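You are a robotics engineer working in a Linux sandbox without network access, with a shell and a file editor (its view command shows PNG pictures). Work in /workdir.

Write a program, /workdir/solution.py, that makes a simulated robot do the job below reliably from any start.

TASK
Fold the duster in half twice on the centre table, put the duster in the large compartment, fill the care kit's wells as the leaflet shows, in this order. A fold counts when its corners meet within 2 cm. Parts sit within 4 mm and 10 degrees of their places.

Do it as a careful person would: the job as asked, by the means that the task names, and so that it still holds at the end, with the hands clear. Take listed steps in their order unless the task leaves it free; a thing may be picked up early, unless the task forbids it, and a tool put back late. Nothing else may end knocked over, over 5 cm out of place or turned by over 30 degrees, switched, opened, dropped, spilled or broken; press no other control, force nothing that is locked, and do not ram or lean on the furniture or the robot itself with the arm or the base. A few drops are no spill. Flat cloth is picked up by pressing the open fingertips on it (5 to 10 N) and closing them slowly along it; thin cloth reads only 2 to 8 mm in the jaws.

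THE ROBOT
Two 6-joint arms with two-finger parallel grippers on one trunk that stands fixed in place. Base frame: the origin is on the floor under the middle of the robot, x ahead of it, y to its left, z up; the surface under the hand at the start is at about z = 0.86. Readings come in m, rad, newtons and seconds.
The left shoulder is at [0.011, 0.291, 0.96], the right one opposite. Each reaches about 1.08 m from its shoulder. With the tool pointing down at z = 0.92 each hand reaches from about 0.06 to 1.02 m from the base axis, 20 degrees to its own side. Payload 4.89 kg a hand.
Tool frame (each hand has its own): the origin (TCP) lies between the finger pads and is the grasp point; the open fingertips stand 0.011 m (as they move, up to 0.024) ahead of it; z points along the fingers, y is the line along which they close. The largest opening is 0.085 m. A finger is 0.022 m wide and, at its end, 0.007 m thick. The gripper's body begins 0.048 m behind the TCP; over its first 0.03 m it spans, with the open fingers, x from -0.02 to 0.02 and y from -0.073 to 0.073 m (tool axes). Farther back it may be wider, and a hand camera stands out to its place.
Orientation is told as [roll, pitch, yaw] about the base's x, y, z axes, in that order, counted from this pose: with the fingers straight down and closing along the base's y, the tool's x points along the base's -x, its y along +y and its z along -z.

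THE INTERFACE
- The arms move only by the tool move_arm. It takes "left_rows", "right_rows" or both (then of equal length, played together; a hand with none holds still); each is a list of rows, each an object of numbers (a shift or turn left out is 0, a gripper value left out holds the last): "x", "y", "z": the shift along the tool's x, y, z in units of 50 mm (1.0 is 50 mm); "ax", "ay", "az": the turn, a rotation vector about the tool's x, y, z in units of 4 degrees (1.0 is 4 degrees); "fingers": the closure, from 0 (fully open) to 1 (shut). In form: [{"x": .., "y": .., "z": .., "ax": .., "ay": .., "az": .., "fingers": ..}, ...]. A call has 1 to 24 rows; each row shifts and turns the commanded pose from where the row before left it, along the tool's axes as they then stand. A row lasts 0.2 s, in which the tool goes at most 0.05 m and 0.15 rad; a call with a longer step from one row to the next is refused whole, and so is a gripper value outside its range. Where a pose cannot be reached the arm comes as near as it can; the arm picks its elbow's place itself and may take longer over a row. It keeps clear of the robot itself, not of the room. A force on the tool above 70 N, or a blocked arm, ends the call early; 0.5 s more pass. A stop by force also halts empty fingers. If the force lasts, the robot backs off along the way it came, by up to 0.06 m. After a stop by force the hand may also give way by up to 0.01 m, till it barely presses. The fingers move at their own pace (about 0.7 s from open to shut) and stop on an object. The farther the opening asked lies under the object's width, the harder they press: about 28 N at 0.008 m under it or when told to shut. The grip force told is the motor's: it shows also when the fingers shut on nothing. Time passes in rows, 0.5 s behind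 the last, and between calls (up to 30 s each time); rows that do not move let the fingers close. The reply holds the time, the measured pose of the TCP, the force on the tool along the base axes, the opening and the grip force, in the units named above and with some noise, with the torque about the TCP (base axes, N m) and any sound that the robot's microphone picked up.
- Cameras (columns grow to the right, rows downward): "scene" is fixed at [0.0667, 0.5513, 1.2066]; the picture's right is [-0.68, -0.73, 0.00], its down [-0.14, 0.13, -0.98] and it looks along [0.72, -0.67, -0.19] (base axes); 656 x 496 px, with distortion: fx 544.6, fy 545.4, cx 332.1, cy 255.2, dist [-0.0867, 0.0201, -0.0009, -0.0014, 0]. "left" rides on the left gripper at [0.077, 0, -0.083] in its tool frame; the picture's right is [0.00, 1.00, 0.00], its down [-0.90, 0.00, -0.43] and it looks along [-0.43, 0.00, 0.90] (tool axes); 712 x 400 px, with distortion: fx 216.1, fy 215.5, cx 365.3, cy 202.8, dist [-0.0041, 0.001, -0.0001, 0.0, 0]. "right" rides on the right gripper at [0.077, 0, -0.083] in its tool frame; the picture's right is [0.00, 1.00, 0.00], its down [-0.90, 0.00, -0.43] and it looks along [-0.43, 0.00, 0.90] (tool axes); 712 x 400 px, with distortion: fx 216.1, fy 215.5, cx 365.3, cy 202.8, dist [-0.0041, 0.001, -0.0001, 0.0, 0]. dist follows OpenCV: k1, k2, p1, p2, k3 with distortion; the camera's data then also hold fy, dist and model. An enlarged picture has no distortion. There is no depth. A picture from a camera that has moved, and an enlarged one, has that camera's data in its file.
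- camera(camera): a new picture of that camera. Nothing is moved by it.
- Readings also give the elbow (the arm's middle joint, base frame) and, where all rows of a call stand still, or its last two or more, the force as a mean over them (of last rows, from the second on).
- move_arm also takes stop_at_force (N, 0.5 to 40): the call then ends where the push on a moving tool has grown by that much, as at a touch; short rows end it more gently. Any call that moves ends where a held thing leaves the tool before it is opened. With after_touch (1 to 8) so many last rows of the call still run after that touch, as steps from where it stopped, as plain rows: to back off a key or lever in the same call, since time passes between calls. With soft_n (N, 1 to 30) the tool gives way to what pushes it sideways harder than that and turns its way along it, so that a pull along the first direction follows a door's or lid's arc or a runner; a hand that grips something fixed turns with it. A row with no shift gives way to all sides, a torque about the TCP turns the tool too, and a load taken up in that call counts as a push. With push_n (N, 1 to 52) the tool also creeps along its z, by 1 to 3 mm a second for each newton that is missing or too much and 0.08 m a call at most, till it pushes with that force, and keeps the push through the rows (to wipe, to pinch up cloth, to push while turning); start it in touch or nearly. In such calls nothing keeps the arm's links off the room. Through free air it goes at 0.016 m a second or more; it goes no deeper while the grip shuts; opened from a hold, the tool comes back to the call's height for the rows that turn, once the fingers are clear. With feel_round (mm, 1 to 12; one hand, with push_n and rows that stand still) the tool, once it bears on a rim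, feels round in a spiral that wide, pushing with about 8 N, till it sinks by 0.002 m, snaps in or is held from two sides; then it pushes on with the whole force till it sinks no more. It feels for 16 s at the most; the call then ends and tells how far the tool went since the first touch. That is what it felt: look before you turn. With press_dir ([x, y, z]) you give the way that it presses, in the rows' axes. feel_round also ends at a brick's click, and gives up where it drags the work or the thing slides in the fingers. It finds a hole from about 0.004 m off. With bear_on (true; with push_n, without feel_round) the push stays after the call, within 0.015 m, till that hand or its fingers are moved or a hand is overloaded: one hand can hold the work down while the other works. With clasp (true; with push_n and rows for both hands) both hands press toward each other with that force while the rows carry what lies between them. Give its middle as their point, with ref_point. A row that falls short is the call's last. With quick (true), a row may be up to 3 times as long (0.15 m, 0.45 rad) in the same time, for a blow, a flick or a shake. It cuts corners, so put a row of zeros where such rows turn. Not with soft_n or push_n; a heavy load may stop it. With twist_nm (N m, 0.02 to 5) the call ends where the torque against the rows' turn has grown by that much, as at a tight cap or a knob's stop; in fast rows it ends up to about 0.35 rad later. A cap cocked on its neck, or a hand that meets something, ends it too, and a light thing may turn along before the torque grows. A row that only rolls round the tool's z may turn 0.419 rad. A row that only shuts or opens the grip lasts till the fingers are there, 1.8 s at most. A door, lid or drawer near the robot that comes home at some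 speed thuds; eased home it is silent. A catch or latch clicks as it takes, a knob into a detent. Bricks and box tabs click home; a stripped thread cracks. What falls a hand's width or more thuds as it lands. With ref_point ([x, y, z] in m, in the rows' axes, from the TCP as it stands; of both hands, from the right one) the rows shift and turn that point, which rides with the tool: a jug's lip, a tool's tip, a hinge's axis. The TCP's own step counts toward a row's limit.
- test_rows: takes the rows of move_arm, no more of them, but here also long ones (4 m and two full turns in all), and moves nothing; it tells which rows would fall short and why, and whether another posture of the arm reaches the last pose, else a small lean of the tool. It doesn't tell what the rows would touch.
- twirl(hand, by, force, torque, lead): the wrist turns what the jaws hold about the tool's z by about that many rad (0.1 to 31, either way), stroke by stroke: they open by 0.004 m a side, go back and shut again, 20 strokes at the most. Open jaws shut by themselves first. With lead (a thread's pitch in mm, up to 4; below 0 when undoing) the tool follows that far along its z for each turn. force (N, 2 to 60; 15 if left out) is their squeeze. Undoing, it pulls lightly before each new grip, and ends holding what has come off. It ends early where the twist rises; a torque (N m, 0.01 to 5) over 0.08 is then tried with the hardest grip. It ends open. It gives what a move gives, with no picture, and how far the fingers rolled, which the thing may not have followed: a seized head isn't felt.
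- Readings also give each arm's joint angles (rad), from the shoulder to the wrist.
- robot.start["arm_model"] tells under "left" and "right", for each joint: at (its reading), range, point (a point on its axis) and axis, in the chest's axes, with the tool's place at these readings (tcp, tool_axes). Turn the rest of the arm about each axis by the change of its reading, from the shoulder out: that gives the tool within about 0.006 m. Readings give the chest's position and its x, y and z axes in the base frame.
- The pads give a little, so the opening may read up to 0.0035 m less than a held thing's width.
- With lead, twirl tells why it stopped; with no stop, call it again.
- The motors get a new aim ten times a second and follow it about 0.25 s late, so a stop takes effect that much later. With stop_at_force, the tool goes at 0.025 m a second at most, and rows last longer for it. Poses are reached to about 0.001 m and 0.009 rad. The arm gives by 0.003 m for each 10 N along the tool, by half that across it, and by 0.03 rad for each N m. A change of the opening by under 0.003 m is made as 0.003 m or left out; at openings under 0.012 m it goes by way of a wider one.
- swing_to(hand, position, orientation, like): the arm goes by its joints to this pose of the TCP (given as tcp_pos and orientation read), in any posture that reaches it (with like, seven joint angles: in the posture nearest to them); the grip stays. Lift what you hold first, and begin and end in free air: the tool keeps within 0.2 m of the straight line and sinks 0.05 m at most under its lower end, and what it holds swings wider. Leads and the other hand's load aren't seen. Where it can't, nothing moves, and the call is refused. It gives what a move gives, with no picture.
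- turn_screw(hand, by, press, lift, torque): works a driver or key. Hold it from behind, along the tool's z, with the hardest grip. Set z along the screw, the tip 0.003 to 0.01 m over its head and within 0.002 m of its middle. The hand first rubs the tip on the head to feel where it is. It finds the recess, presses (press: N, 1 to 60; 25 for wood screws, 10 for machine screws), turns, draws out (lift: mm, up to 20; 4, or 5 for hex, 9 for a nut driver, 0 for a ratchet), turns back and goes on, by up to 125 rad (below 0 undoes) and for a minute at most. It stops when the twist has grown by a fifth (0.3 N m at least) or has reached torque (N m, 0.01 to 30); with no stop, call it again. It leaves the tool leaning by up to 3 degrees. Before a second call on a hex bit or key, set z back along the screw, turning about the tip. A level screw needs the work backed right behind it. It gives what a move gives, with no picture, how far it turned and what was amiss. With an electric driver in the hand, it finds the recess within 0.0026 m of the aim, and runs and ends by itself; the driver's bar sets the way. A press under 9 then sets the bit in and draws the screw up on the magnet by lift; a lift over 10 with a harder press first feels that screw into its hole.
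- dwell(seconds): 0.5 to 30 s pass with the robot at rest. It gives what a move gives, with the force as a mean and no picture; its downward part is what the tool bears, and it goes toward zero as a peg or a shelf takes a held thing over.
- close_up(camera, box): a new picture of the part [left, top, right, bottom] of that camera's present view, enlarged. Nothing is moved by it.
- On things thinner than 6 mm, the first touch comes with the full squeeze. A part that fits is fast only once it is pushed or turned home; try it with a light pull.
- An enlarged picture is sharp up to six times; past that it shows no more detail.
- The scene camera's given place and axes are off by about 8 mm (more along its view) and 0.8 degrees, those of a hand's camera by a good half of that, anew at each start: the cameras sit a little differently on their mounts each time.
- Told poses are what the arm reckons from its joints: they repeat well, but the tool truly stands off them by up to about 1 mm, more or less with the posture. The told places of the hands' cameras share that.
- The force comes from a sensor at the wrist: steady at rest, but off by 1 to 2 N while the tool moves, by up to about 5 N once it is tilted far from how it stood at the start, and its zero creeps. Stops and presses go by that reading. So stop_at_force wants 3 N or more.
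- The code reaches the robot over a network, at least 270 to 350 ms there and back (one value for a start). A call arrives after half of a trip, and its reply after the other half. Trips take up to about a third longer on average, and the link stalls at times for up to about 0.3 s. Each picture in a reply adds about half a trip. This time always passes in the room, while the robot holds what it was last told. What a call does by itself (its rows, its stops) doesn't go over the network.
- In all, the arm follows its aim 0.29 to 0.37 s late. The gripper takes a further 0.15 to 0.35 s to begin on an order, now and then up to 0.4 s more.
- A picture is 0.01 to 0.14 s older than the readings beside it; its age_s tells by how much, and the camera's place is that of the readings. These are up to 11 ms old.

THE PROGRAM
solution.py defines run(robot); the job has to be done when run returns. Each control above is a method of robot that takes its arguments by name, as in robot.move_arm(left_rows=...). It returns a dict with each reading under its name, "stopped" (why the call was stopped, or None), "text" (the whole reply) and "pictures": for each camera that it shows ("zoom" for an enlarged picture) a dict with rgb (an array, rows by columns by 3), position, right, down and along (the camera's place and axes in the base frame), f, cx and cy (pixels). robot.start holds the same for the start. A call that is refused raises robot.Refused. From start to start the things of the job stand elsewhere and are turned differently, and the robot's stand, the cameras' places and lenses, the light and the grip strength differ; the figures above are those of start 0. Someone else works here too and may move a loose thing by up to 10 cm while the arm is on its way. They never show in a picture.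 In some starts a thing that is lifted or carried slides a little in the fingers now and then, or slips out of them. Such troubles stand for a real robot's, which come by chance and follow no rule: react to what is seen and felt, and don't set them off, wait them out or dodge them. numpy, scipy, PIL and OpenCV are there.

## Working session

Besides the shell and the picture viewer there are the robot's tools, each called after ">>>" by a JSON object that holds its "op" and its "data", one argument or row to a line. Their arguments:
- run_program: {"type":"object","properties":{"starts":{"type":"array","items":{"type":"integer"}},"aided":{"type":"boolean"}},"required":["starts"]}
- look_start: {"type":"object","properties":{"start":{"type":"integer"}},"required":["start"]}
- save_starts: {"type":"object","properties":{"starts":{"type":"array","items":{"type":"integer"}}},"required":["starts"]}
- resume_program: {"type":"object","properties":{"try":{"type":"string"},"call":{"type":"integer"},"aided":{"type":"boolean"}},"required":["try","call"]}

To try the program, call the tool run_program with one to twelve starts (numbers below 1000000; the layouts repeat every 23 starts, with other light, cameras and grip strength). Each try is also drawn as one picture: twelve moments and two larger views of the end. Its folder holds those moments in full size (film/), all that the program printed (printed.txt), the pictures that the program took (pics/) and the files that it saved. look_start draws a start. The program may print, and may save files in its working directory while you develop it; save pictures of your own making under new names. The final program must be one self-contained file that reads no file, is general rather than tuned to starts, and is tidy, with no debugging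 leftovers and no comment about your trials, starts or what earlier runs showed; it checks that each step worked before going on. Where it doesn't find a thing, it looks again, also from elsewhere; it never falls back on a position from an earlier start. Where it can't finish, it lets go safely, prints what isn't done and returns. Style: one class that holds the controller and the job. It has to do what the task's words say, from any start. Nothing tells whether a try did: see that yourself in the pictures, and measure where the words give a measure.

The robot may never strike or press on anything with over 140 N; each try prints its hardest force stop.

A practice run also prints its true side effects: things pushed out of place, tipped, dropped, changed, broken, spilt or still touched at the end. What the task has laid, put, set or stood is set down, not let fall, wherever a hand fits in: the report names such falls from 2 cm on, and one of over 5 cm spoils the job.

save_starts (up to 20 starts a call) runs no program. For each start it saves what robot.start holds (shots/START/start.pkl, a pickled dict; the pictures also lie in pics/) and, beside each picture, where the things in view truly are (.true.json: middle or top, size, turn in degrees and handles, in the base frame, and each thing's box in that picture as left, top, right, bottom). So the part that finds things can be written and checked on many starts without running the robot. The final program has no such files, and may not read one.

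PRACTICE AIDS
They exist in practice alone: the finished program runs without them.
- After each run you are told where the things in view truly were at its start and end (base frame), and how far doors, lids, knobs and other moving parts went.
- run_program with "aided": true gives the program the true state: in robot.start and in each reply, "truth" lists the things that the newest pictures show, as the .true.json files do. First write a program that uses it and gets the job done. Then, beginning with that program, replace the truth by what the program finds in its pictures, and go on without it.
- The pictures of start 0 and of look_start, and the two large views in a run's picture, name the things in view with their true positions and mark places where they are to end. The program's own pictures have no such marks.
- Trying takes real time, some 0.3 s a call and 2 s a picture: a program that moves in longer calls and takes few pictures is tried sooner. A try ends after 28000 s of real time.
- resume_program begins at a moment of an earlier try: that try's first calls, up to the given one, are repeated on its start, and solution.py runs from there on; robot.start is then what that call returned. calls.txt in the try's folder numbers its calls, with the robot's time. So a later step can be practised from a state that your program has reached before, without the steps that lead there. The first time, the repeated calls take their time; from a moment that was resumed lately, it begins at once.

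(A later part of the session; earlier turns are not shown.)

```bash
cd /workdir && ls && wc -l src/* && cat mk.sh
```

```text
base.py
cl.py
cv.py
ds.py
e1.py
e10.py
e11.py
e12.py
e13.py
e14.py
e15.py
e16.py
e17.py
e2.py
e3.py
e4.py
e5.py
e6.py
e7.py
e8.py
e9.py
ed.py
f1.py
fake.py
fd.py
fs.py
lens.py
lg.py
log.txt
mk.sh
mont.py
pics
pl.py
pm.py
ps.py
rp.py
rs.py
runs
shots
solution.py
sq.py
src
src_v1
src_v2
src_v3
src_v4
start0
state.py
sv.py
t1.py
t10.py
t11.py
t12.py
t13.py
t2.py
t3.py
t4.py
t5.py
t6.py
t7.py
t8.py
t9.py
tmp
tr.py
v
views.pkl
w1.py
w2.py
w2h.py
w3.py
w4.py
x16.py
    81 src/00_head.py
   167 src/10_util.py
    94 src/15_cloth.py
   271 src/20_motion.py
   438 src/30_camera.py
   328 src/40_parts.py
   535 src/50_duster.py
    24 src/60_job.py
    60 src/dbg.py
  1998 total
#!/bin/bash
cd /workdir; cat src/[0-8]*.py src/dbg.py "$@" > /workdir/solution.py
```

```bash
cd /workdir && cat src/50_duster.py
```

```text
    # ---- seeing the duster ----

    def find_work_area(self):
        """Finds the bare table to the left of the board: from the table's edge, and up to the green tape dispenser."""
        near, far, _, left = self.board
        view = self.look("left", placed(self.bench, vec(near + 0.08, left + 0.25, TABLE)), 0.5, vec(0.26, 0.42, 0))
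        cells = grid((near - 0.14, far + 0.1, left + 0.03, left + 0.7), 0.002, TABLE)
        pixels = project(view, placed(self.bench, cells))
        rise = np.median(np.diff(sample(view["tones"][..., 1], pixels[:70, :200]), axis=0), 1)
        edge = cells[np.argmax(rise) + 1, 0, 0] if rise.max() > 0.03 else near - 0.045
        green = ndimage.binary_opening(sample(likeness(view, "green"), pixels) > 0.5, iterations=4) & (cells[..., 1] > left + 0.25)
        x, y, _ = cells[green].min(0) if green.any() else cells[-1, -1]
        self.fixtures["dispenser"] = [box_on(self.bench, (x - 0.005, x + 0.5, y - 0.005, y + 0.5), TABLE, TABLE + 0.21)]
        self.fixtures["beside the dispenser"] = [box_on(self.bench, (edge, x + 0.5, y + 0.15, y + 0.5), TABLE, TABLE + 0.3)]
        self.zone = edge, far + 0.09, left, min(y, left + 0.5)

    def adjust_left_camera(self):
        """Finds, with the case's wells, how the left hand's camera is mounted."""
        views = [self.look("left", self.plate_middle(), distance, vec(0.11, 0.07, 0), turn(yaw * UP) @ TOOL_DOWN)
                 for yaw, distance in ((-1.9, 0.27), (-0.6, 0.33), (0.9, 0.27))]
        values, fit = self.fit_case(views, self.case, np.zeros(6), (0.008, 0.003, 0.001, 0.001), play=0.001)
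        log("left mount", fit, values[3:] * 1000, (values[:3] - self.case) * 1000)
        if fit > 0.5:
            self.mount["left"] = values[3:]
        self.balance(self.developed(self.picture("left")))

    def measure_edge(self):
        """Measures the table's near edge from close by and from over the table, where its front face does not show."""
        view = self.look("left", self.on_table(0.07, 0.17, 0), 0.3, vec(0.11, 0.18, 0))
        cells = grid((self.zone[0] - 0.025, self.zone[0] + 0.025, self.zone[2] + 0.02, self.zone[2] + 0.33), 0.0005, TABLE)
        tones = sample(view["tones"], project(view, placed(self.bench, cells)))
        step = ndimage.gaussian_filter1d(np.median(np.linalg.norm(tones[4:] - tones[:-4], axis=-1), 1), 2)
        self.zone = cells[2 + np.argmax(step), 0, 0], *self.zone[1:]
        self.fixtures["table"] = [box_on(self.bench, (self.zone[0], 1.0, -2.0, 2.0), 0.0, TABLE)]

    def on_table(self, ahead, aside, up):
        """A place told from the work area's near right corner."""
        return placed(self.bench, vec(self.zone[0] + ahead, self.zone[2] + aside, TABLE + up))

    def off_corner(self, points):
        """How far places lie from the work area's near right corner: ahead, aside and up."""
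        return in_frame(self.bench, points) - vec(self.zone[0], self.zone[2], TABLE)

    def duster_in(self, view, area, height=TABLE + 0.003):
        """The duster's outline within an area of the board's frame: its border, its corners and its size."""
        cells = placed(self.bench, grid(area, 0.001, height))
        pixels = project(view, cells)
        shown = sample(self.unhidden(view), pixels) > 0.99
        colours, raw = sample(view["colours"], pixels), sample(view["rgb"], pixels)
        clipped = np.mean((raw[..., 0] > 251) & (raw[..., 2] < 130))
        mask = cloth_mask(colours, clipped, shown) if shown.mean() > 0.1 else None
        if mask is None or mask.sum() < 1500:
            return None
        border = cells[0, 0] + 0.001 * border_of(mask) @ turn(self.bench[2] * UP).T
        shade = np.log(cv2.GaussianBlur(colours[..., 1], (0, 0), 1.5) + 0.1)
        ripple = np.abs(shade - cv2.GaussianBlur(shade * mask, (0, 0), 8) / (cv2.GaussianBlur(1.0 * mask, (0, 0), 8) + 1e-6))
        depth, hidden = ndimage.distance_transform_edt(mask), ~ndimage.binary_erosion(shown, iterations=3)
        corners = corners_of(border)
        for corner in corners:
            apart = np.linalg.norm(cells - corner["point"], axis=-1)
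            rough = np.percentile(np.append(ripple[(depth > 5) & (apart < 0.045)], 0), 95)
            corner["mark"] = corner["square"] * np.exp(-(rough / 0.12) ** 2) * (apart[hidden].min() > 0.006)
        return {"border": border, "corners": corners, "area": mask.sum() * 1e-6, "whole": np.sum(mask & hidden) < 100,
                "inner": cells[depth > min(25, 0.7 * depth.max())], "mask": mask, "colours": colours, "cells": cells}

    def see_duster(self):
        """Looks at the work area from above, and farther round if the duster is not there."""
        near, far, right, left = self.zone
        for aside in (0.0, -0.25, 0.2):
            area = near - 0.05, far + 0.3 * abs(aside), right - 0.04 + aside, left + aside
            pose = self.viewpoint("left", self.on_table(0.18, 0.2 + aside, 0), 0.48, alone=True)
            self.travel({"right": self.rest_pose("right"), "left": pose}, FULL_OPENING)
            self.call("dwell", seconds=0.5)
            duster = self.duster_in(self.close_up("left", placed(self.bench, grid(area, 0.01, TABLE))), area)
            if duster:
                return {**duster, "whole": duster["whole"] and aside == 0}
        raise Trouble("the duster was not found")

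    @staticmethod
    def edge_holds(duster):
        """Pairs of places to pinch on one hem, at a corner and as far from it as the hem can be followed.

        Where it runs on to a second corner, its ends are told too, from right to left as seen from outside.
        """
        border, holds = duster["border"], []
        for corner, way in itertools.product(duster["corners"] if duster["area"] > 0.33 * DUSTER ** 2 else [], (-1, 1)):
            count, end = straight_run(border, corner["index"], way), None
            for other in duster["corners"]:
                steps = way * (other["index"] - corner["index"]) % len(border)
                apart = np.linalg.norm(other["point"] - corner["point"])
                if other["mark"] > 0.3 and 0.9 * DUSTER < 0.001 * steps < 1.1 * DUSTER and 0.75 * DUSTER < apart < 1.06 * DUSTER:
                    count, end = steps, other
            if count > 115 and corner["mark"] > 0.1:
                hem = stretch_of(border, corner["index"], corner["index"] + way * count)
                within = WITHIN + P["deep"] * bool(end)
                first = corner["point"] + BESIDE * corner["sides"][way] + within * corner["sides"][-way]
                last = (end["point"] + BESIDE * end["sides"][-way] + within * end["sides"][way] if end
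                        else hem[-28] + within * way * np.cross(UP, unit(hem[-1] - hem[0])))
                holds.append({"points": np.array([first, last]), "slack": False, "length": DUSTER - within - 0.015,
                              "worth": 0.001 * count * (corner["mark"] + (end["mark"] if end else 0.0)) ** 0.5,
                              "ends": np.array([corner["point"], end["point"]])[::-way] if end else None})
        return holds

    @staticmethod
    def tip_holds(duster):
        """Pairs of places to pinch: at a tip of the outline, and beside another tip that lies far from it.

        Held askew like this, the duster's free corners do not come to lie on each other.
        """
        border, holds = duster["border"], []
        for (tip, other), way in itertools.product(itertools.permutations(duster["corners"], 2), (-1, 1)):
            index = other["index"] + 85 * way
            middle, along, wavy = line_through(stretch_of(border, index - 15, index + 15))
            points = np.array([tip["point"] + 0.024 * tip["inward"], middle + 0.012 * np.cross(UP, along)])
            span = min(np.linalg.norm(tip["point"] - other["point"]), 0.25, np.linalg.norm(points[1] - points[0]) + 0.08)
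            holds.append({"points": points, "slack": True, "length": 0.27,
                          "worth": 0.15 * span * (1 + 0.4 * tip["mark"] + 0.2 * other["mark"] - min(100 * wavy, 0.3))})
        return holds

    def side_to_hold(self, duster, folds):
        """The ends of the side to take a duster by that was folded so often; None if it does not lie fit for that."""
        left = heading(self.bench[2] + np.pi / 2)
        if folds == 0:
            sides = [hold["ends"] for hold in self.edge_holds(duster) if hold["ends"] is not None and duster["area"] > 0.66 * DUSTER ** 2]
        else:
            box = rectangle_round(duster["border"])
            sides = np.stack([box, np.roll(box, 1, 0)], 1)
            sizes = np.sort(np.linalg.norm(sides[:2, 1] - sides[:2, 0], axis=1))
            log("sizes", sizes * 1000)
            if np.abs(sizes - vec(DUSTER / 2, DUSTER / folds) - 0.002).max() > P["misfit"]:
                return None
            left = turn(-0.3 * (folds == 1) * UP) @ left
        for ends in sorted(sides, key=lambda ends: -unit(ends[1] - ends[0]) @ left):
            ends, flaw = measured_side(duster["border"], ends)
            short = DUSTER / (2 if folds else 1) - np.linalg.norm(ends[1] - ends[0])
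            log("side", folds, flaw * 1000, short * 1000, self.side_err(ends))
            if abs(short) < 0.016 and flaw < (0.02 if folds else 0.009) and unit(ends[1] - ends[0]) @ left > -0.3:
                return ends
        return None

    def trailing_side(self, ahead):
        """The ends of the side that trails so far from the table's edge, each seen from the hand on its side, and its flaw."""
        aside = self.off_corner(self.tips())[:, 1] + vec(-INSET, INSET)
        ends, borders = np.array([self.on_table(ahead, y, 0.003) for y in aside]), []
        for hand, end in zip(HANDS, ends):
            x, y, _ = in_frame(self.bench, end)
            area = x - 0.07, x + 0.095, y - 0.085 + 0.01 * SIDE[hand], y + 0.085 + 0.01 * SIDE[hand]
            patch = self.duster_in(self.close_up(hand, placed(self.bench, grid(area, 0.005, TABLE))), area)
            if patch is None:
                return ends, np.inf
            borders.append(patch["border"][inside(in_frame(self.bench, patch["border"]), area, -0.004)])
        return measured_side(np.vstack(borders), ends)

    def lies_stowed(self):
        """Whether the duster is seen lying in the compartment, still folded."""
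        self.rest("left")
        middle = placed(self.case, vec(0, (COMPARTMENT_AREA[2] + COMPARTMENT_AREA[3]) / 2, CASE_FLOOR))
        view = self.look("right", middle, 0.36, vec(0.15, 0.15, 0))
        x, y, _ = in_frame(self.bench, middle)
        duster = self.duster_in(view, widened((x, x, y, y), 0.15), CASE_FLOOR + 0.008)
        if duster is None:
            return False
        box = rectangle_round(duster["border"])
        sizes = np.linalg.norm(box[1:3] - box[:2], axis=1)
        log("stowed sizes", sizes * 1000, duster["area"] / DUSTER ** 2)
        return (np.abs(sizes - DUSTER / 2 - 0.002).max() < P["misfit"]
                and inside(in_frame(self.case, duster["border"]), COMPARTMENT_AREA, 0.005).all())

    # ---- planning for two hands on the duster ----

    def leant_options(self, hand, tip, wanted, grip):
        """Poses near wanted axes that put the fingertips at a place, their balls, and the cost of those in reach and clear.

        For a pinch they lean only about their closing direction, so that both touch, and the corners that touch are aimed.
        """
        if grip == "shut":
            (axes, lean), twist = self.leanings(wanted), 0.0
        else:
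            leans, twists, pivot = ((np.arange(-14, 15) * 0.05, np.arange(-2, 3) * 0.3, wanted[:, 1]) if grip == "pinch"
                                    else (np.arange(-1, 5) * 0.07, np.arange(-2, 3) * 0.1, np.cross(UP, unit(at_height(wanted[:, 2], 0)))))
            lean, twist = np.reshape(np.meshgrid(leans, twists), (2, -1))
            axes = turn(np.outer(twist, UP)) @ turn(np.outer(lean, pivot)) @ wanted
        opening = PINCH_OPENING * (grip == "pinch")
        points = tip - tip_ahead(opening) * axes[..., 2]
        if grip == "pinch":
            points += 0.009 * np.clip(6 * axes[:, 2, :1], -1, 1) * axes[..., 0]
        if grip != "clamp":
            points[:, 2] = tip[2] - (axes[:, 2] @ self.finger_balls(opening)[:, :3].T).min(1)
        centres, radii = self.balls(hand, points, axes, opening, fingers=False)
        good = self.reachable(hand, points, axes) & ((self.distance(centres) - radii).min(-1) > 0.01)
        if grip == "clamp":
            good &= self.reachable(hand, points - 0.02 * heading(self.bench[2]), axes)
        return {"points": points, "axes": axes, "centres": centres.astype(np.float32), "radii": radii.astype(np.float32),
                "cost": np.where(good, lean ** 2 + twist ** 2, np.inf)}

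    def both(self, tips, lean, facing, grip="shut", before=None, limit=1.5):
        """The best poses for the hands at two tips, leant about their line and with the cameras along it, and the cost.

        Poses that point like those before are preferred.
        """
        line = unit(at_height(tips[1] - tips[0], 0))
        options = [self.leant_options(hand, tip, turn(-lean * line) @ tool_axes(-UP, np.cross(way * line, UP)), grip)
                   for hand, tip, way in zip(HANDS, tips, facing)]
        cost = np.add.outer(*[option["cost"] + (0.3 * np.sum((option["axes"][..., 2] - before[hand][1][:, 2]) ** 2, -1) if before else 0)
                              for hand, option in zip(HANDS, options)])
        order = np.argsort(cost, axis=None)[:np.sum(cost < limit)]
        for chunk in filter(len, np.split(order, range(10, len(order), 200))):
            pairs = np.unravel_index(chunk, cost.shape)
            apart = self.gap_between(*[(option["centres"][picks], option["radii"]) for option, picks in zip(options, pairs)]) > 0.016
            if apart.any():
                best = tuple(picks[np.argmax(apart)] for picks in pairs)
                return {hand: (option["points"][pick], option["axes"][pick]) for hand, option, pick in zip(HANDS, options, best)}, cost[best]
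        return None, np.inf

    def course_cost(self, stations, facing, grip, limit):
        """The cost of gripping at the first station and going through the others without a wrist unwinding."""
        total, before = 0.0, None
        for index, (tips, lean) in enumerate(stations):
            weight = 1 / (len(stations) - 1) if index else 3.0
            poses, cost = self.both(tips, lean, facing, "shut" if index else grip, limit=min((limit - total) / weight, 1.4 if index else 1.0))
            total += weight * cost
            if poses is None:
                return np.inf
            rolls = vec(*[self.skeleton(hand, poses[hand][0][None], poses[hand][1][None])["roll"][0] for hand in HANDS])
            if index and np.abs(rolls - before).max() > np.pi:
                return np.inf
            before = rolls
        return total

    def best_course(self, points, courses, grip):
        """Shares two places to grip out to the hands, and picks the cameras' facing and one of the courses; None if none will do.
< truncated lines 233-276 >
...int, axes in map(self.pose, HANDS)])

    def span(self):
        return np.linalg.norm(np.diff(self.tips(), axis=0))

    def holding(self):
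        """The hands that have cloth between their shut fingers."""
        return [hand for hand in HANDS if 0.0014 < self.width(hand) < 0.02 and self.state[hand + "_grip_force"] > 1]

    def lead(self, plan, stations, step):
        """Takes the hands that hold the duster through stations; their line turns without shrinking."""
        ways, now = [self.aim], self.tips()
        for tips, lean in stations:
            first, last = now[1] - now[0], tips[1] - tips[0]
            angle = np.arctan2(np.cross(first, last)[2], first @ last)
            count = int(max(abs(angle) / 0.25, np.linalg.norm(tips - now, axis=1).max() / 0.12)) + 1
            for share in np.arange(1, count + 1) / count:
                line = (1 - share) * turn(share * angle * UP) @ first + share * turn((share - 1) * angle * UP) @ last
                middle = (1 - share) * now.mean(0) + share * tips.mean(0)
                poses = self.both(middle + np.outer([-0.5, 0.5], line), lean, plan["facing"], before=ways[-1])[0]
                ways += [poses] if poses else []
            now = tips
        if poses is None:
            raise Trouble("the hands cannot take the duster there")
        stop = self.move(ways[1:], step, 0.0)
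        if stop or len(self.holding()) < 2:
            raise Trouble("the duster slipped, or the arms were stopped")

    def lift(self, plan, height):
        self.lead(plan, [(at_height(self.tips().T, [TABLE + height] * 2).T, 0.0)], 0.025)

    def pinch(self, poses):
        """Presses the open fingertips on the cloth, closes them slowly and lifts a little."""
        self.travel({hand: self.within_reach(hand, point + 0.06 * UP, axes) for hand, (point, axes) in poses.items()}, PINCH_OPENING)
        if self.move([{hand: (point - back * axes[:, 2], axes) for hand, (point, axes) in poses.items()} for back in (0.025, 0.008)], 0.02):
            raise Trouble("the fingers did not get down to the duster")
        self.stay(poses, 5, push_n=7)
        if self.stay(poses, 7, np.linspace(PINCH_OPENING, 0, 8)[1:], push_n=7):
            self.stay(poses, 3, 0.0)
        self.shift(poses, 0.02 * UP, step=0.007, opening=0.0)
        self.note("pinched")

    def release(self, hands):
        self.stay(hands, 4, np.linspace(0.012, 0.03, 4))
        self.move([{hand: self.within_reach(hand, self.aim[hand][0] + 0.07 * UP, self.aim[hand][1]) for hand in hands}], 0.02)

    @staticmethod
    def jaws(poses, opening, by=0.0):
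        """Poses for an opening that leave the lower fingertip where it is in the given shut poses, or so far from there."""
        return {hand: (point + by + (tip_ahead(0) - tip_ahead(opening)) * axes[:, 2] + np.sign(axes[2, 1]) * opening / 2 * axes[:, 1], axes)
                for hand, (point, axes) in poses.items()}

    def clamp(self, ends, courses):
        """Takes the side that juts over the table's edge by its faces: a finger rises under each end and the other shuts on it.

        Returns the plan for going on, or None if a hand has missed.
        """
        aside = self.off_corner(ends)[:, 1] + vec(INSET, -INSET)
        plan = self.best_course(np.array([self.on_table(-0.004, y, 0.002) for y in aside]), courses, "clamp")
        if plan is None:
            raise Trouble("the hands cannot take the duster at the table's edge")
        log("CLAMP", plan["cost"], plan["facing"], vec(*[np.arccos(-plan["poses"][h][1][2, 2]) for h in HANDS]))
        back, down = -0.03 * heading(self.bench[2]), -0.021 * UP
        self.travel(self.jaws(plan["poses"], CLAMP_OPENING, back - down), CLAMP_OPENING)
        if self.move([self.jaws(plan["poses"], CLAMP_OPENING, by) for by in (back + down, down, 0.0)], 0.008):
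            raise Trouble("the fingers did not get under the duster")
        self.note("under")
        openings = np.append(np.linspace(CLAMP_OPENING, 0, 8)[1:], [0.0, 0.0])
        rows = [self.jaws(plan["poses"], opening) for opening in openings]
        self.play({hand: tuple(map(np.array, zip(*[row[hand] for row in rows]))) for hand in HANDS}, openings)
        self.note("clamped")
        if len(self.holding()) == 2:
            return plan
        self.unclamp(HANDS)
        return None

    def unclamp(self, hands):
        """Lifts the upper fingers off the cloth and draws the lower ones out from under it."""
        poses = {hand: self.aim[hand] for hand in hands}
        self.move([self.jaws(poses, opening) for opening in (0.007, 0.014, 0.014, 0.014)], opening=0.014)
        drawn = {hand: (point - 0.035 * axes[:, 2], axes) for hand, (point, axes) in self.aim.items() if hand in hands}
        self.move([drawn], 0.006)
        self.move([{hand: self.within_reach(hand, point + 0.04 * UP, axes) for hand, (point, axes) in drawn.items()}], 0.02)

    def let_down(self):
        """Draws the hands back. If they still hold the duster, one of them lays it in the work area first."""
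        self.aim = {hand: self.pose(hand) for hand in HANDS}
        keeper = self.holding()[-1:]
        for hand in HANDS:
            if hand not in keeper:
                self.unclamp([hand])
                self.rest(hand)
        for hand in keeper:
            axes = tool_axes(-UP, self.aim[hand][1][:, 1])
            rise = self.within_reach(hand, at_height(self.aim[hand][0], TABLE + 0.36), axes)
            self.move([{hand: self.within_reach(hand, at_height(rise[0], max(self.aim[hand][0][2], TABLE + 0.1)), axes)}], 0.03)
            self.travel({hand: self.within_reach(hand, self.on_table(0.08, 0.17, 0.36), axes)}, step=0.03)
            self.move([{hand: self.within_reach(hand, self.on_table(0.28, 0.17, 0.05), axes)}], 0.025)
            self.release([hand])

    def fetch(self, duster):
        """Pinches the duster with one hand, wherever it lies, and lays it in the work area."""
        self.rest(*HANDS)
        places = duster["inner"][self.off_corner(duster["inner"])[:, 0] > 0.025]
        for place in self.dice.permutation(places)[:20]:
            tip = at_height(place, self.support(place) + 0.006)
            for hand, angle in itertools.product(HANDS[::-1], np.arange(4) * np.pi / 2):
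                option = self.leant_options(hand, tip, turn(angle * UP) @ TOOL_DOWN, "pinch")
                best = np.argmin(option["cost"])
                if option["cost"][best] < 0.3 and self.distance(tip + 0.02 * UP) > 0.025:
                    log("FETCH", hand, self.off_corner(tip))
                    self.pinch({hand: (option["points"][best], option["axes"][best])})
                    return self.let_down()
        raise Trouble("the duster lies out of the hands' reach")

    def tauten(self):
        """Draws the left hand away from the right till the cloth between them is straight; returns their distance."""
        tips, span = self.tips(), self.span()
        if span < 0.365 and self.shift(["left"], (0.37 - span) * unit(tips[1] - tips[0]), step=0.004, stop_at_force=3):
            return self.span() - 0.012
        return self.span()

    def spread(self, duster):
        """Lifts the duster by the best hold that the hands can take and that has not failed, and drags it out over the table."""
        options = []
        for hold in sorted(self.edge_holds(duster) + self.tip_holds(duster), key=lambda hold: -hold["worth"]):
            if options and hold["worth"] < max(option[0] for option in options):
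                break
            tried = any(np.linalg.norm(hold["points"] - point, axis=1).min() < 0.015 for point in self.failed)
            if not tried and self.off_corner(hold["points"]).min(0)[:2].min() > 0.015:
                plan = self.best_course(hold["points"], [(0.0, self.over_the_edge(hold["length"]))], "pinch")
                options += [(hold["worth"] / (1 + 0.4 * plan["cost"]), hold, plan)] if plan else []
        if not options:
            self.failed = []
            return self.fetch(duster)
        _, hold, plan = max(options, key=lambda option: option[0])
        log("SPREAD", "tips" if hold["slack"] else "edge", hold.get("ends") is not None, hold["worth"], plan["cost"], plan["facing"], self.cloth_err(hold["points"]), P["deep"])
        self.failed += list(hold["points"])
        self.pinch(plan["poses"])
        self.lift(plan, 0.2)
        self.lead(plan, plan["way"](self.span())[:1], 0.03)
        self.lead(plan, plan["way"](self.tauten() if hold["slack"] else self.span())[1:], 0.018)
        self.release(HANDS)
        self.failed = []

    def juts_out(self, ends):
        """Whether a side of the duster lies ready to be clamped."""
        ahead, aside, _ = self.off_corner(ends).T
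        return np.abs(ahead + OVERHANG).max() < 0.006 and abs(aside[0] - MARGIN) < 0.025

    def slide(self, duster, ends, folds):
        """Presses the left hand's open fingertips on the flat duster, and turns and shifts it till a side juts over the edge."""
        along = unit(ends[1] - ends[0])
        inward = np.cross(along, UP)
        angle = -np.arctan2(*in_frame(vec(0, 0, self.bench[2]), inward)[1::-1])
        spot, line = (ends.mean(0) + DUSTER / 2 * inward, inward) if folds == 1 else (ends.mean(0) + 0.07 * inward, along)
        shares = np.linspace(0, 1, int(abs(angle) / 0.06) + 2)
        border, start = self.off_corner(duster["border"]), self.off_corner(spot)
        reach = np.array([((border - start) @ turn(share * angle * UP).T).min(0) for share in shares])
        goal = vec(-OVERHANG - SLIDE_LAG, MARGIN, 0) - turn(angle * UP) @ (self.off_corner(ends[0]) - start)
        near = max(border[:, 0].min(), 0.005) if abs(angle) > 0.3 else border[:, 0].min()
        corners = np.column_stack([0 * shares + near, np.interp(shares, [0, 1], [border[:, 1].min(), goal[1] + reach[-1, 1]]), 0 * shares])
        points = np.array([self.on_table(x, y, 0.009 + tip_ahead(FULL_OPENING)) for x, y, _ in (start, *(corners - reach), goal)])
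        turns = turn(np.outer(np.concatenate([[0], shares, [1]]), angle * UP))
        axes = min((turns @ tool_axes(-UP, way * line) for way in (1, -1)),
                   key=lambda axes: np.abs(np.unwrap(self.skeleton("left", points, axes)["roll"])).max())
        if not self.reachable("left", points, axes).all() or self.clearance("left", points + 0.01 * UP, axes, FULL_OPENING).min() < 0.005:
            return self.spread(duster)
        log("SLIDE", folds, angle, (goal - start)[:2] * 1000)
        self.travel({"left": (points[0] + 0.035 * UP, axes[0])}, FULL_OPENING)
        self.move([{"left": (points[0], axes[0])}], 0.02)
        self.stay(["left"], 5, push_n=6)
        points[:, 2] = self.aim["left"][0][2]
        self.move([{"left": pose} for pose in zip(points[1:], axes[1:])], 0.01, push_n=6)
        self.shift(["left"], 0.04 * UP, step=0.02)

    def fold(self, ends):
        """Clamps a side, drags the duster out behind it, and brings it back onto the trailing side; tells whether it did."""
        flaps = -0.004 - self.off_corner(ends)[:, 0] + P["land"]
        length = DUSTER - flaps.mean()
        plan = self.clamp(ends, [(0.0, self.over_the_edge(length))])
        if plan is None:
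            return False
        span = self.span() - 0.001
        stations = plan["way"](span)
        self.lift(plan, 0.17)
        self.lead(plan, stations[:1], 0.03)
        self.lead(plan, stations[1:-1], 0.018)
        self.note("out")
        upper = DUSTER / 2 - flaps.mean()
        self.lead(plan, [(stations[-2][0] - back * upper * heading(self.bench[2]) + (up * upper - 0.028) * UP, 0.0)
                         for back, up in ((0.4, 0.62), (0.95, P["apex"]))], 0.018)
        trailing, flaw = self.trailing_side(0.02)
        short = np.linalg.norm(ends[1] - ends[0]) - np.linalg.norm(trailing[1] - trailing[0])
        ahead = self.off_corner(trailing)[:, 0]
        self.note("apex")
        log("trailing", flaw * 1000, short * 1000, ahead * 1000, self.side_err(trailing))
        if flaw > (0.009 if span > 0.2 else 0.016) or abs(short) > 0.02 or np.abs(ahead - 0.02).max() > 0.025:
            self.lead(plan, stations[-2:], 0.018)
            self.release(HANDS)
            return False
        along = unit(trailing[1] - trailing[0])
        inward = np.cross(along, UP)
        landing = at_height(trailing.mean(0), TABLE) + np.outer([-0.5, 0.5], span * along) + np.outer(flaps, inward)
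        arc = [(0.57, 0.8 * P["arc"], 0.3), (0.38, 0.63 * P["arc"], 0.5), (0.16, 0.34 * P["arc"], 0.7), (0.0, 0.06, P["lean"])]
        self.lead(plan, [(landing + upper * (back * inward + up * UP), lean) for back, up, lean in arc], 0.012)
        self.note("down")
        self.unclamp(HANDS)
        self.note("free")
        log("FOLDED", P)
        return True

    def stow(self, ends):
        """Clamps the folded duster's open side and lays the duster in the compartment; tells whether the hands had it."""
        self.rest("left")
        self.look_for_case()
        plan = self.clamp(ends, list(self.stowing_courses()))
        if plan is None:
            return False
        stations = plan["way"](self.span() - 0.001)
        log("STOW", unit(at_height(stations[-1][0][0] - stations[1][0][0], 0)), stations[-1][1])
        self.lift(plan, 0.1)
        self.lead(plan, stations[:2], 0.025)
        self.note("hang")
        self.lead(plan, stations[2:], 0.012)
        self.note("down")
        log("leans", vec(*[np.arccos(-self.aim[h][1][2, 2]) for h in HANDS]))
        self.unclamp(HANDS)
        self.note("STOWED")
        return True

    def clear_work_area(self):
        """Stands the parts that are on the duster's side of the board somewhere else."""
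        for name in PARTS:
            for _ in range(4):
                if name in self.parts and in_frame(self.bench, self.middle(name))[1] > self.board[3] - 0.065:
                    self.move_part(name, False)

    def fold_and_stow(self, folds=0):
        """Spreads the duster out, folds it twice and stows it, each step after a new look; tells whether that is done."""
        for _ in range(45):
            try:
                duster = self.see_duster()
                self.note("SEEN %d %.2f" % (folds, duster["area"] / DUSTER ** 2))
                ends = self.side_to_hold(duster, folds) if duster["whole"] else None
                if ends is None:
                    folds = 0
                    (self.spread if duster["whole"] else self.fetch)(duster)
                elif not self.juts_out(ends):
                    self.slide(duster, ends, folds)
                elif folds < 2:
                    folds += self.fold(ends)
                elif self.stow(ends):
                    if self.lies_stowed():
                        return True
                    folds = 0
            except Trouble as trouble:
                log("TROUBLE", trouble)
                self.let_down()
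        return False
```

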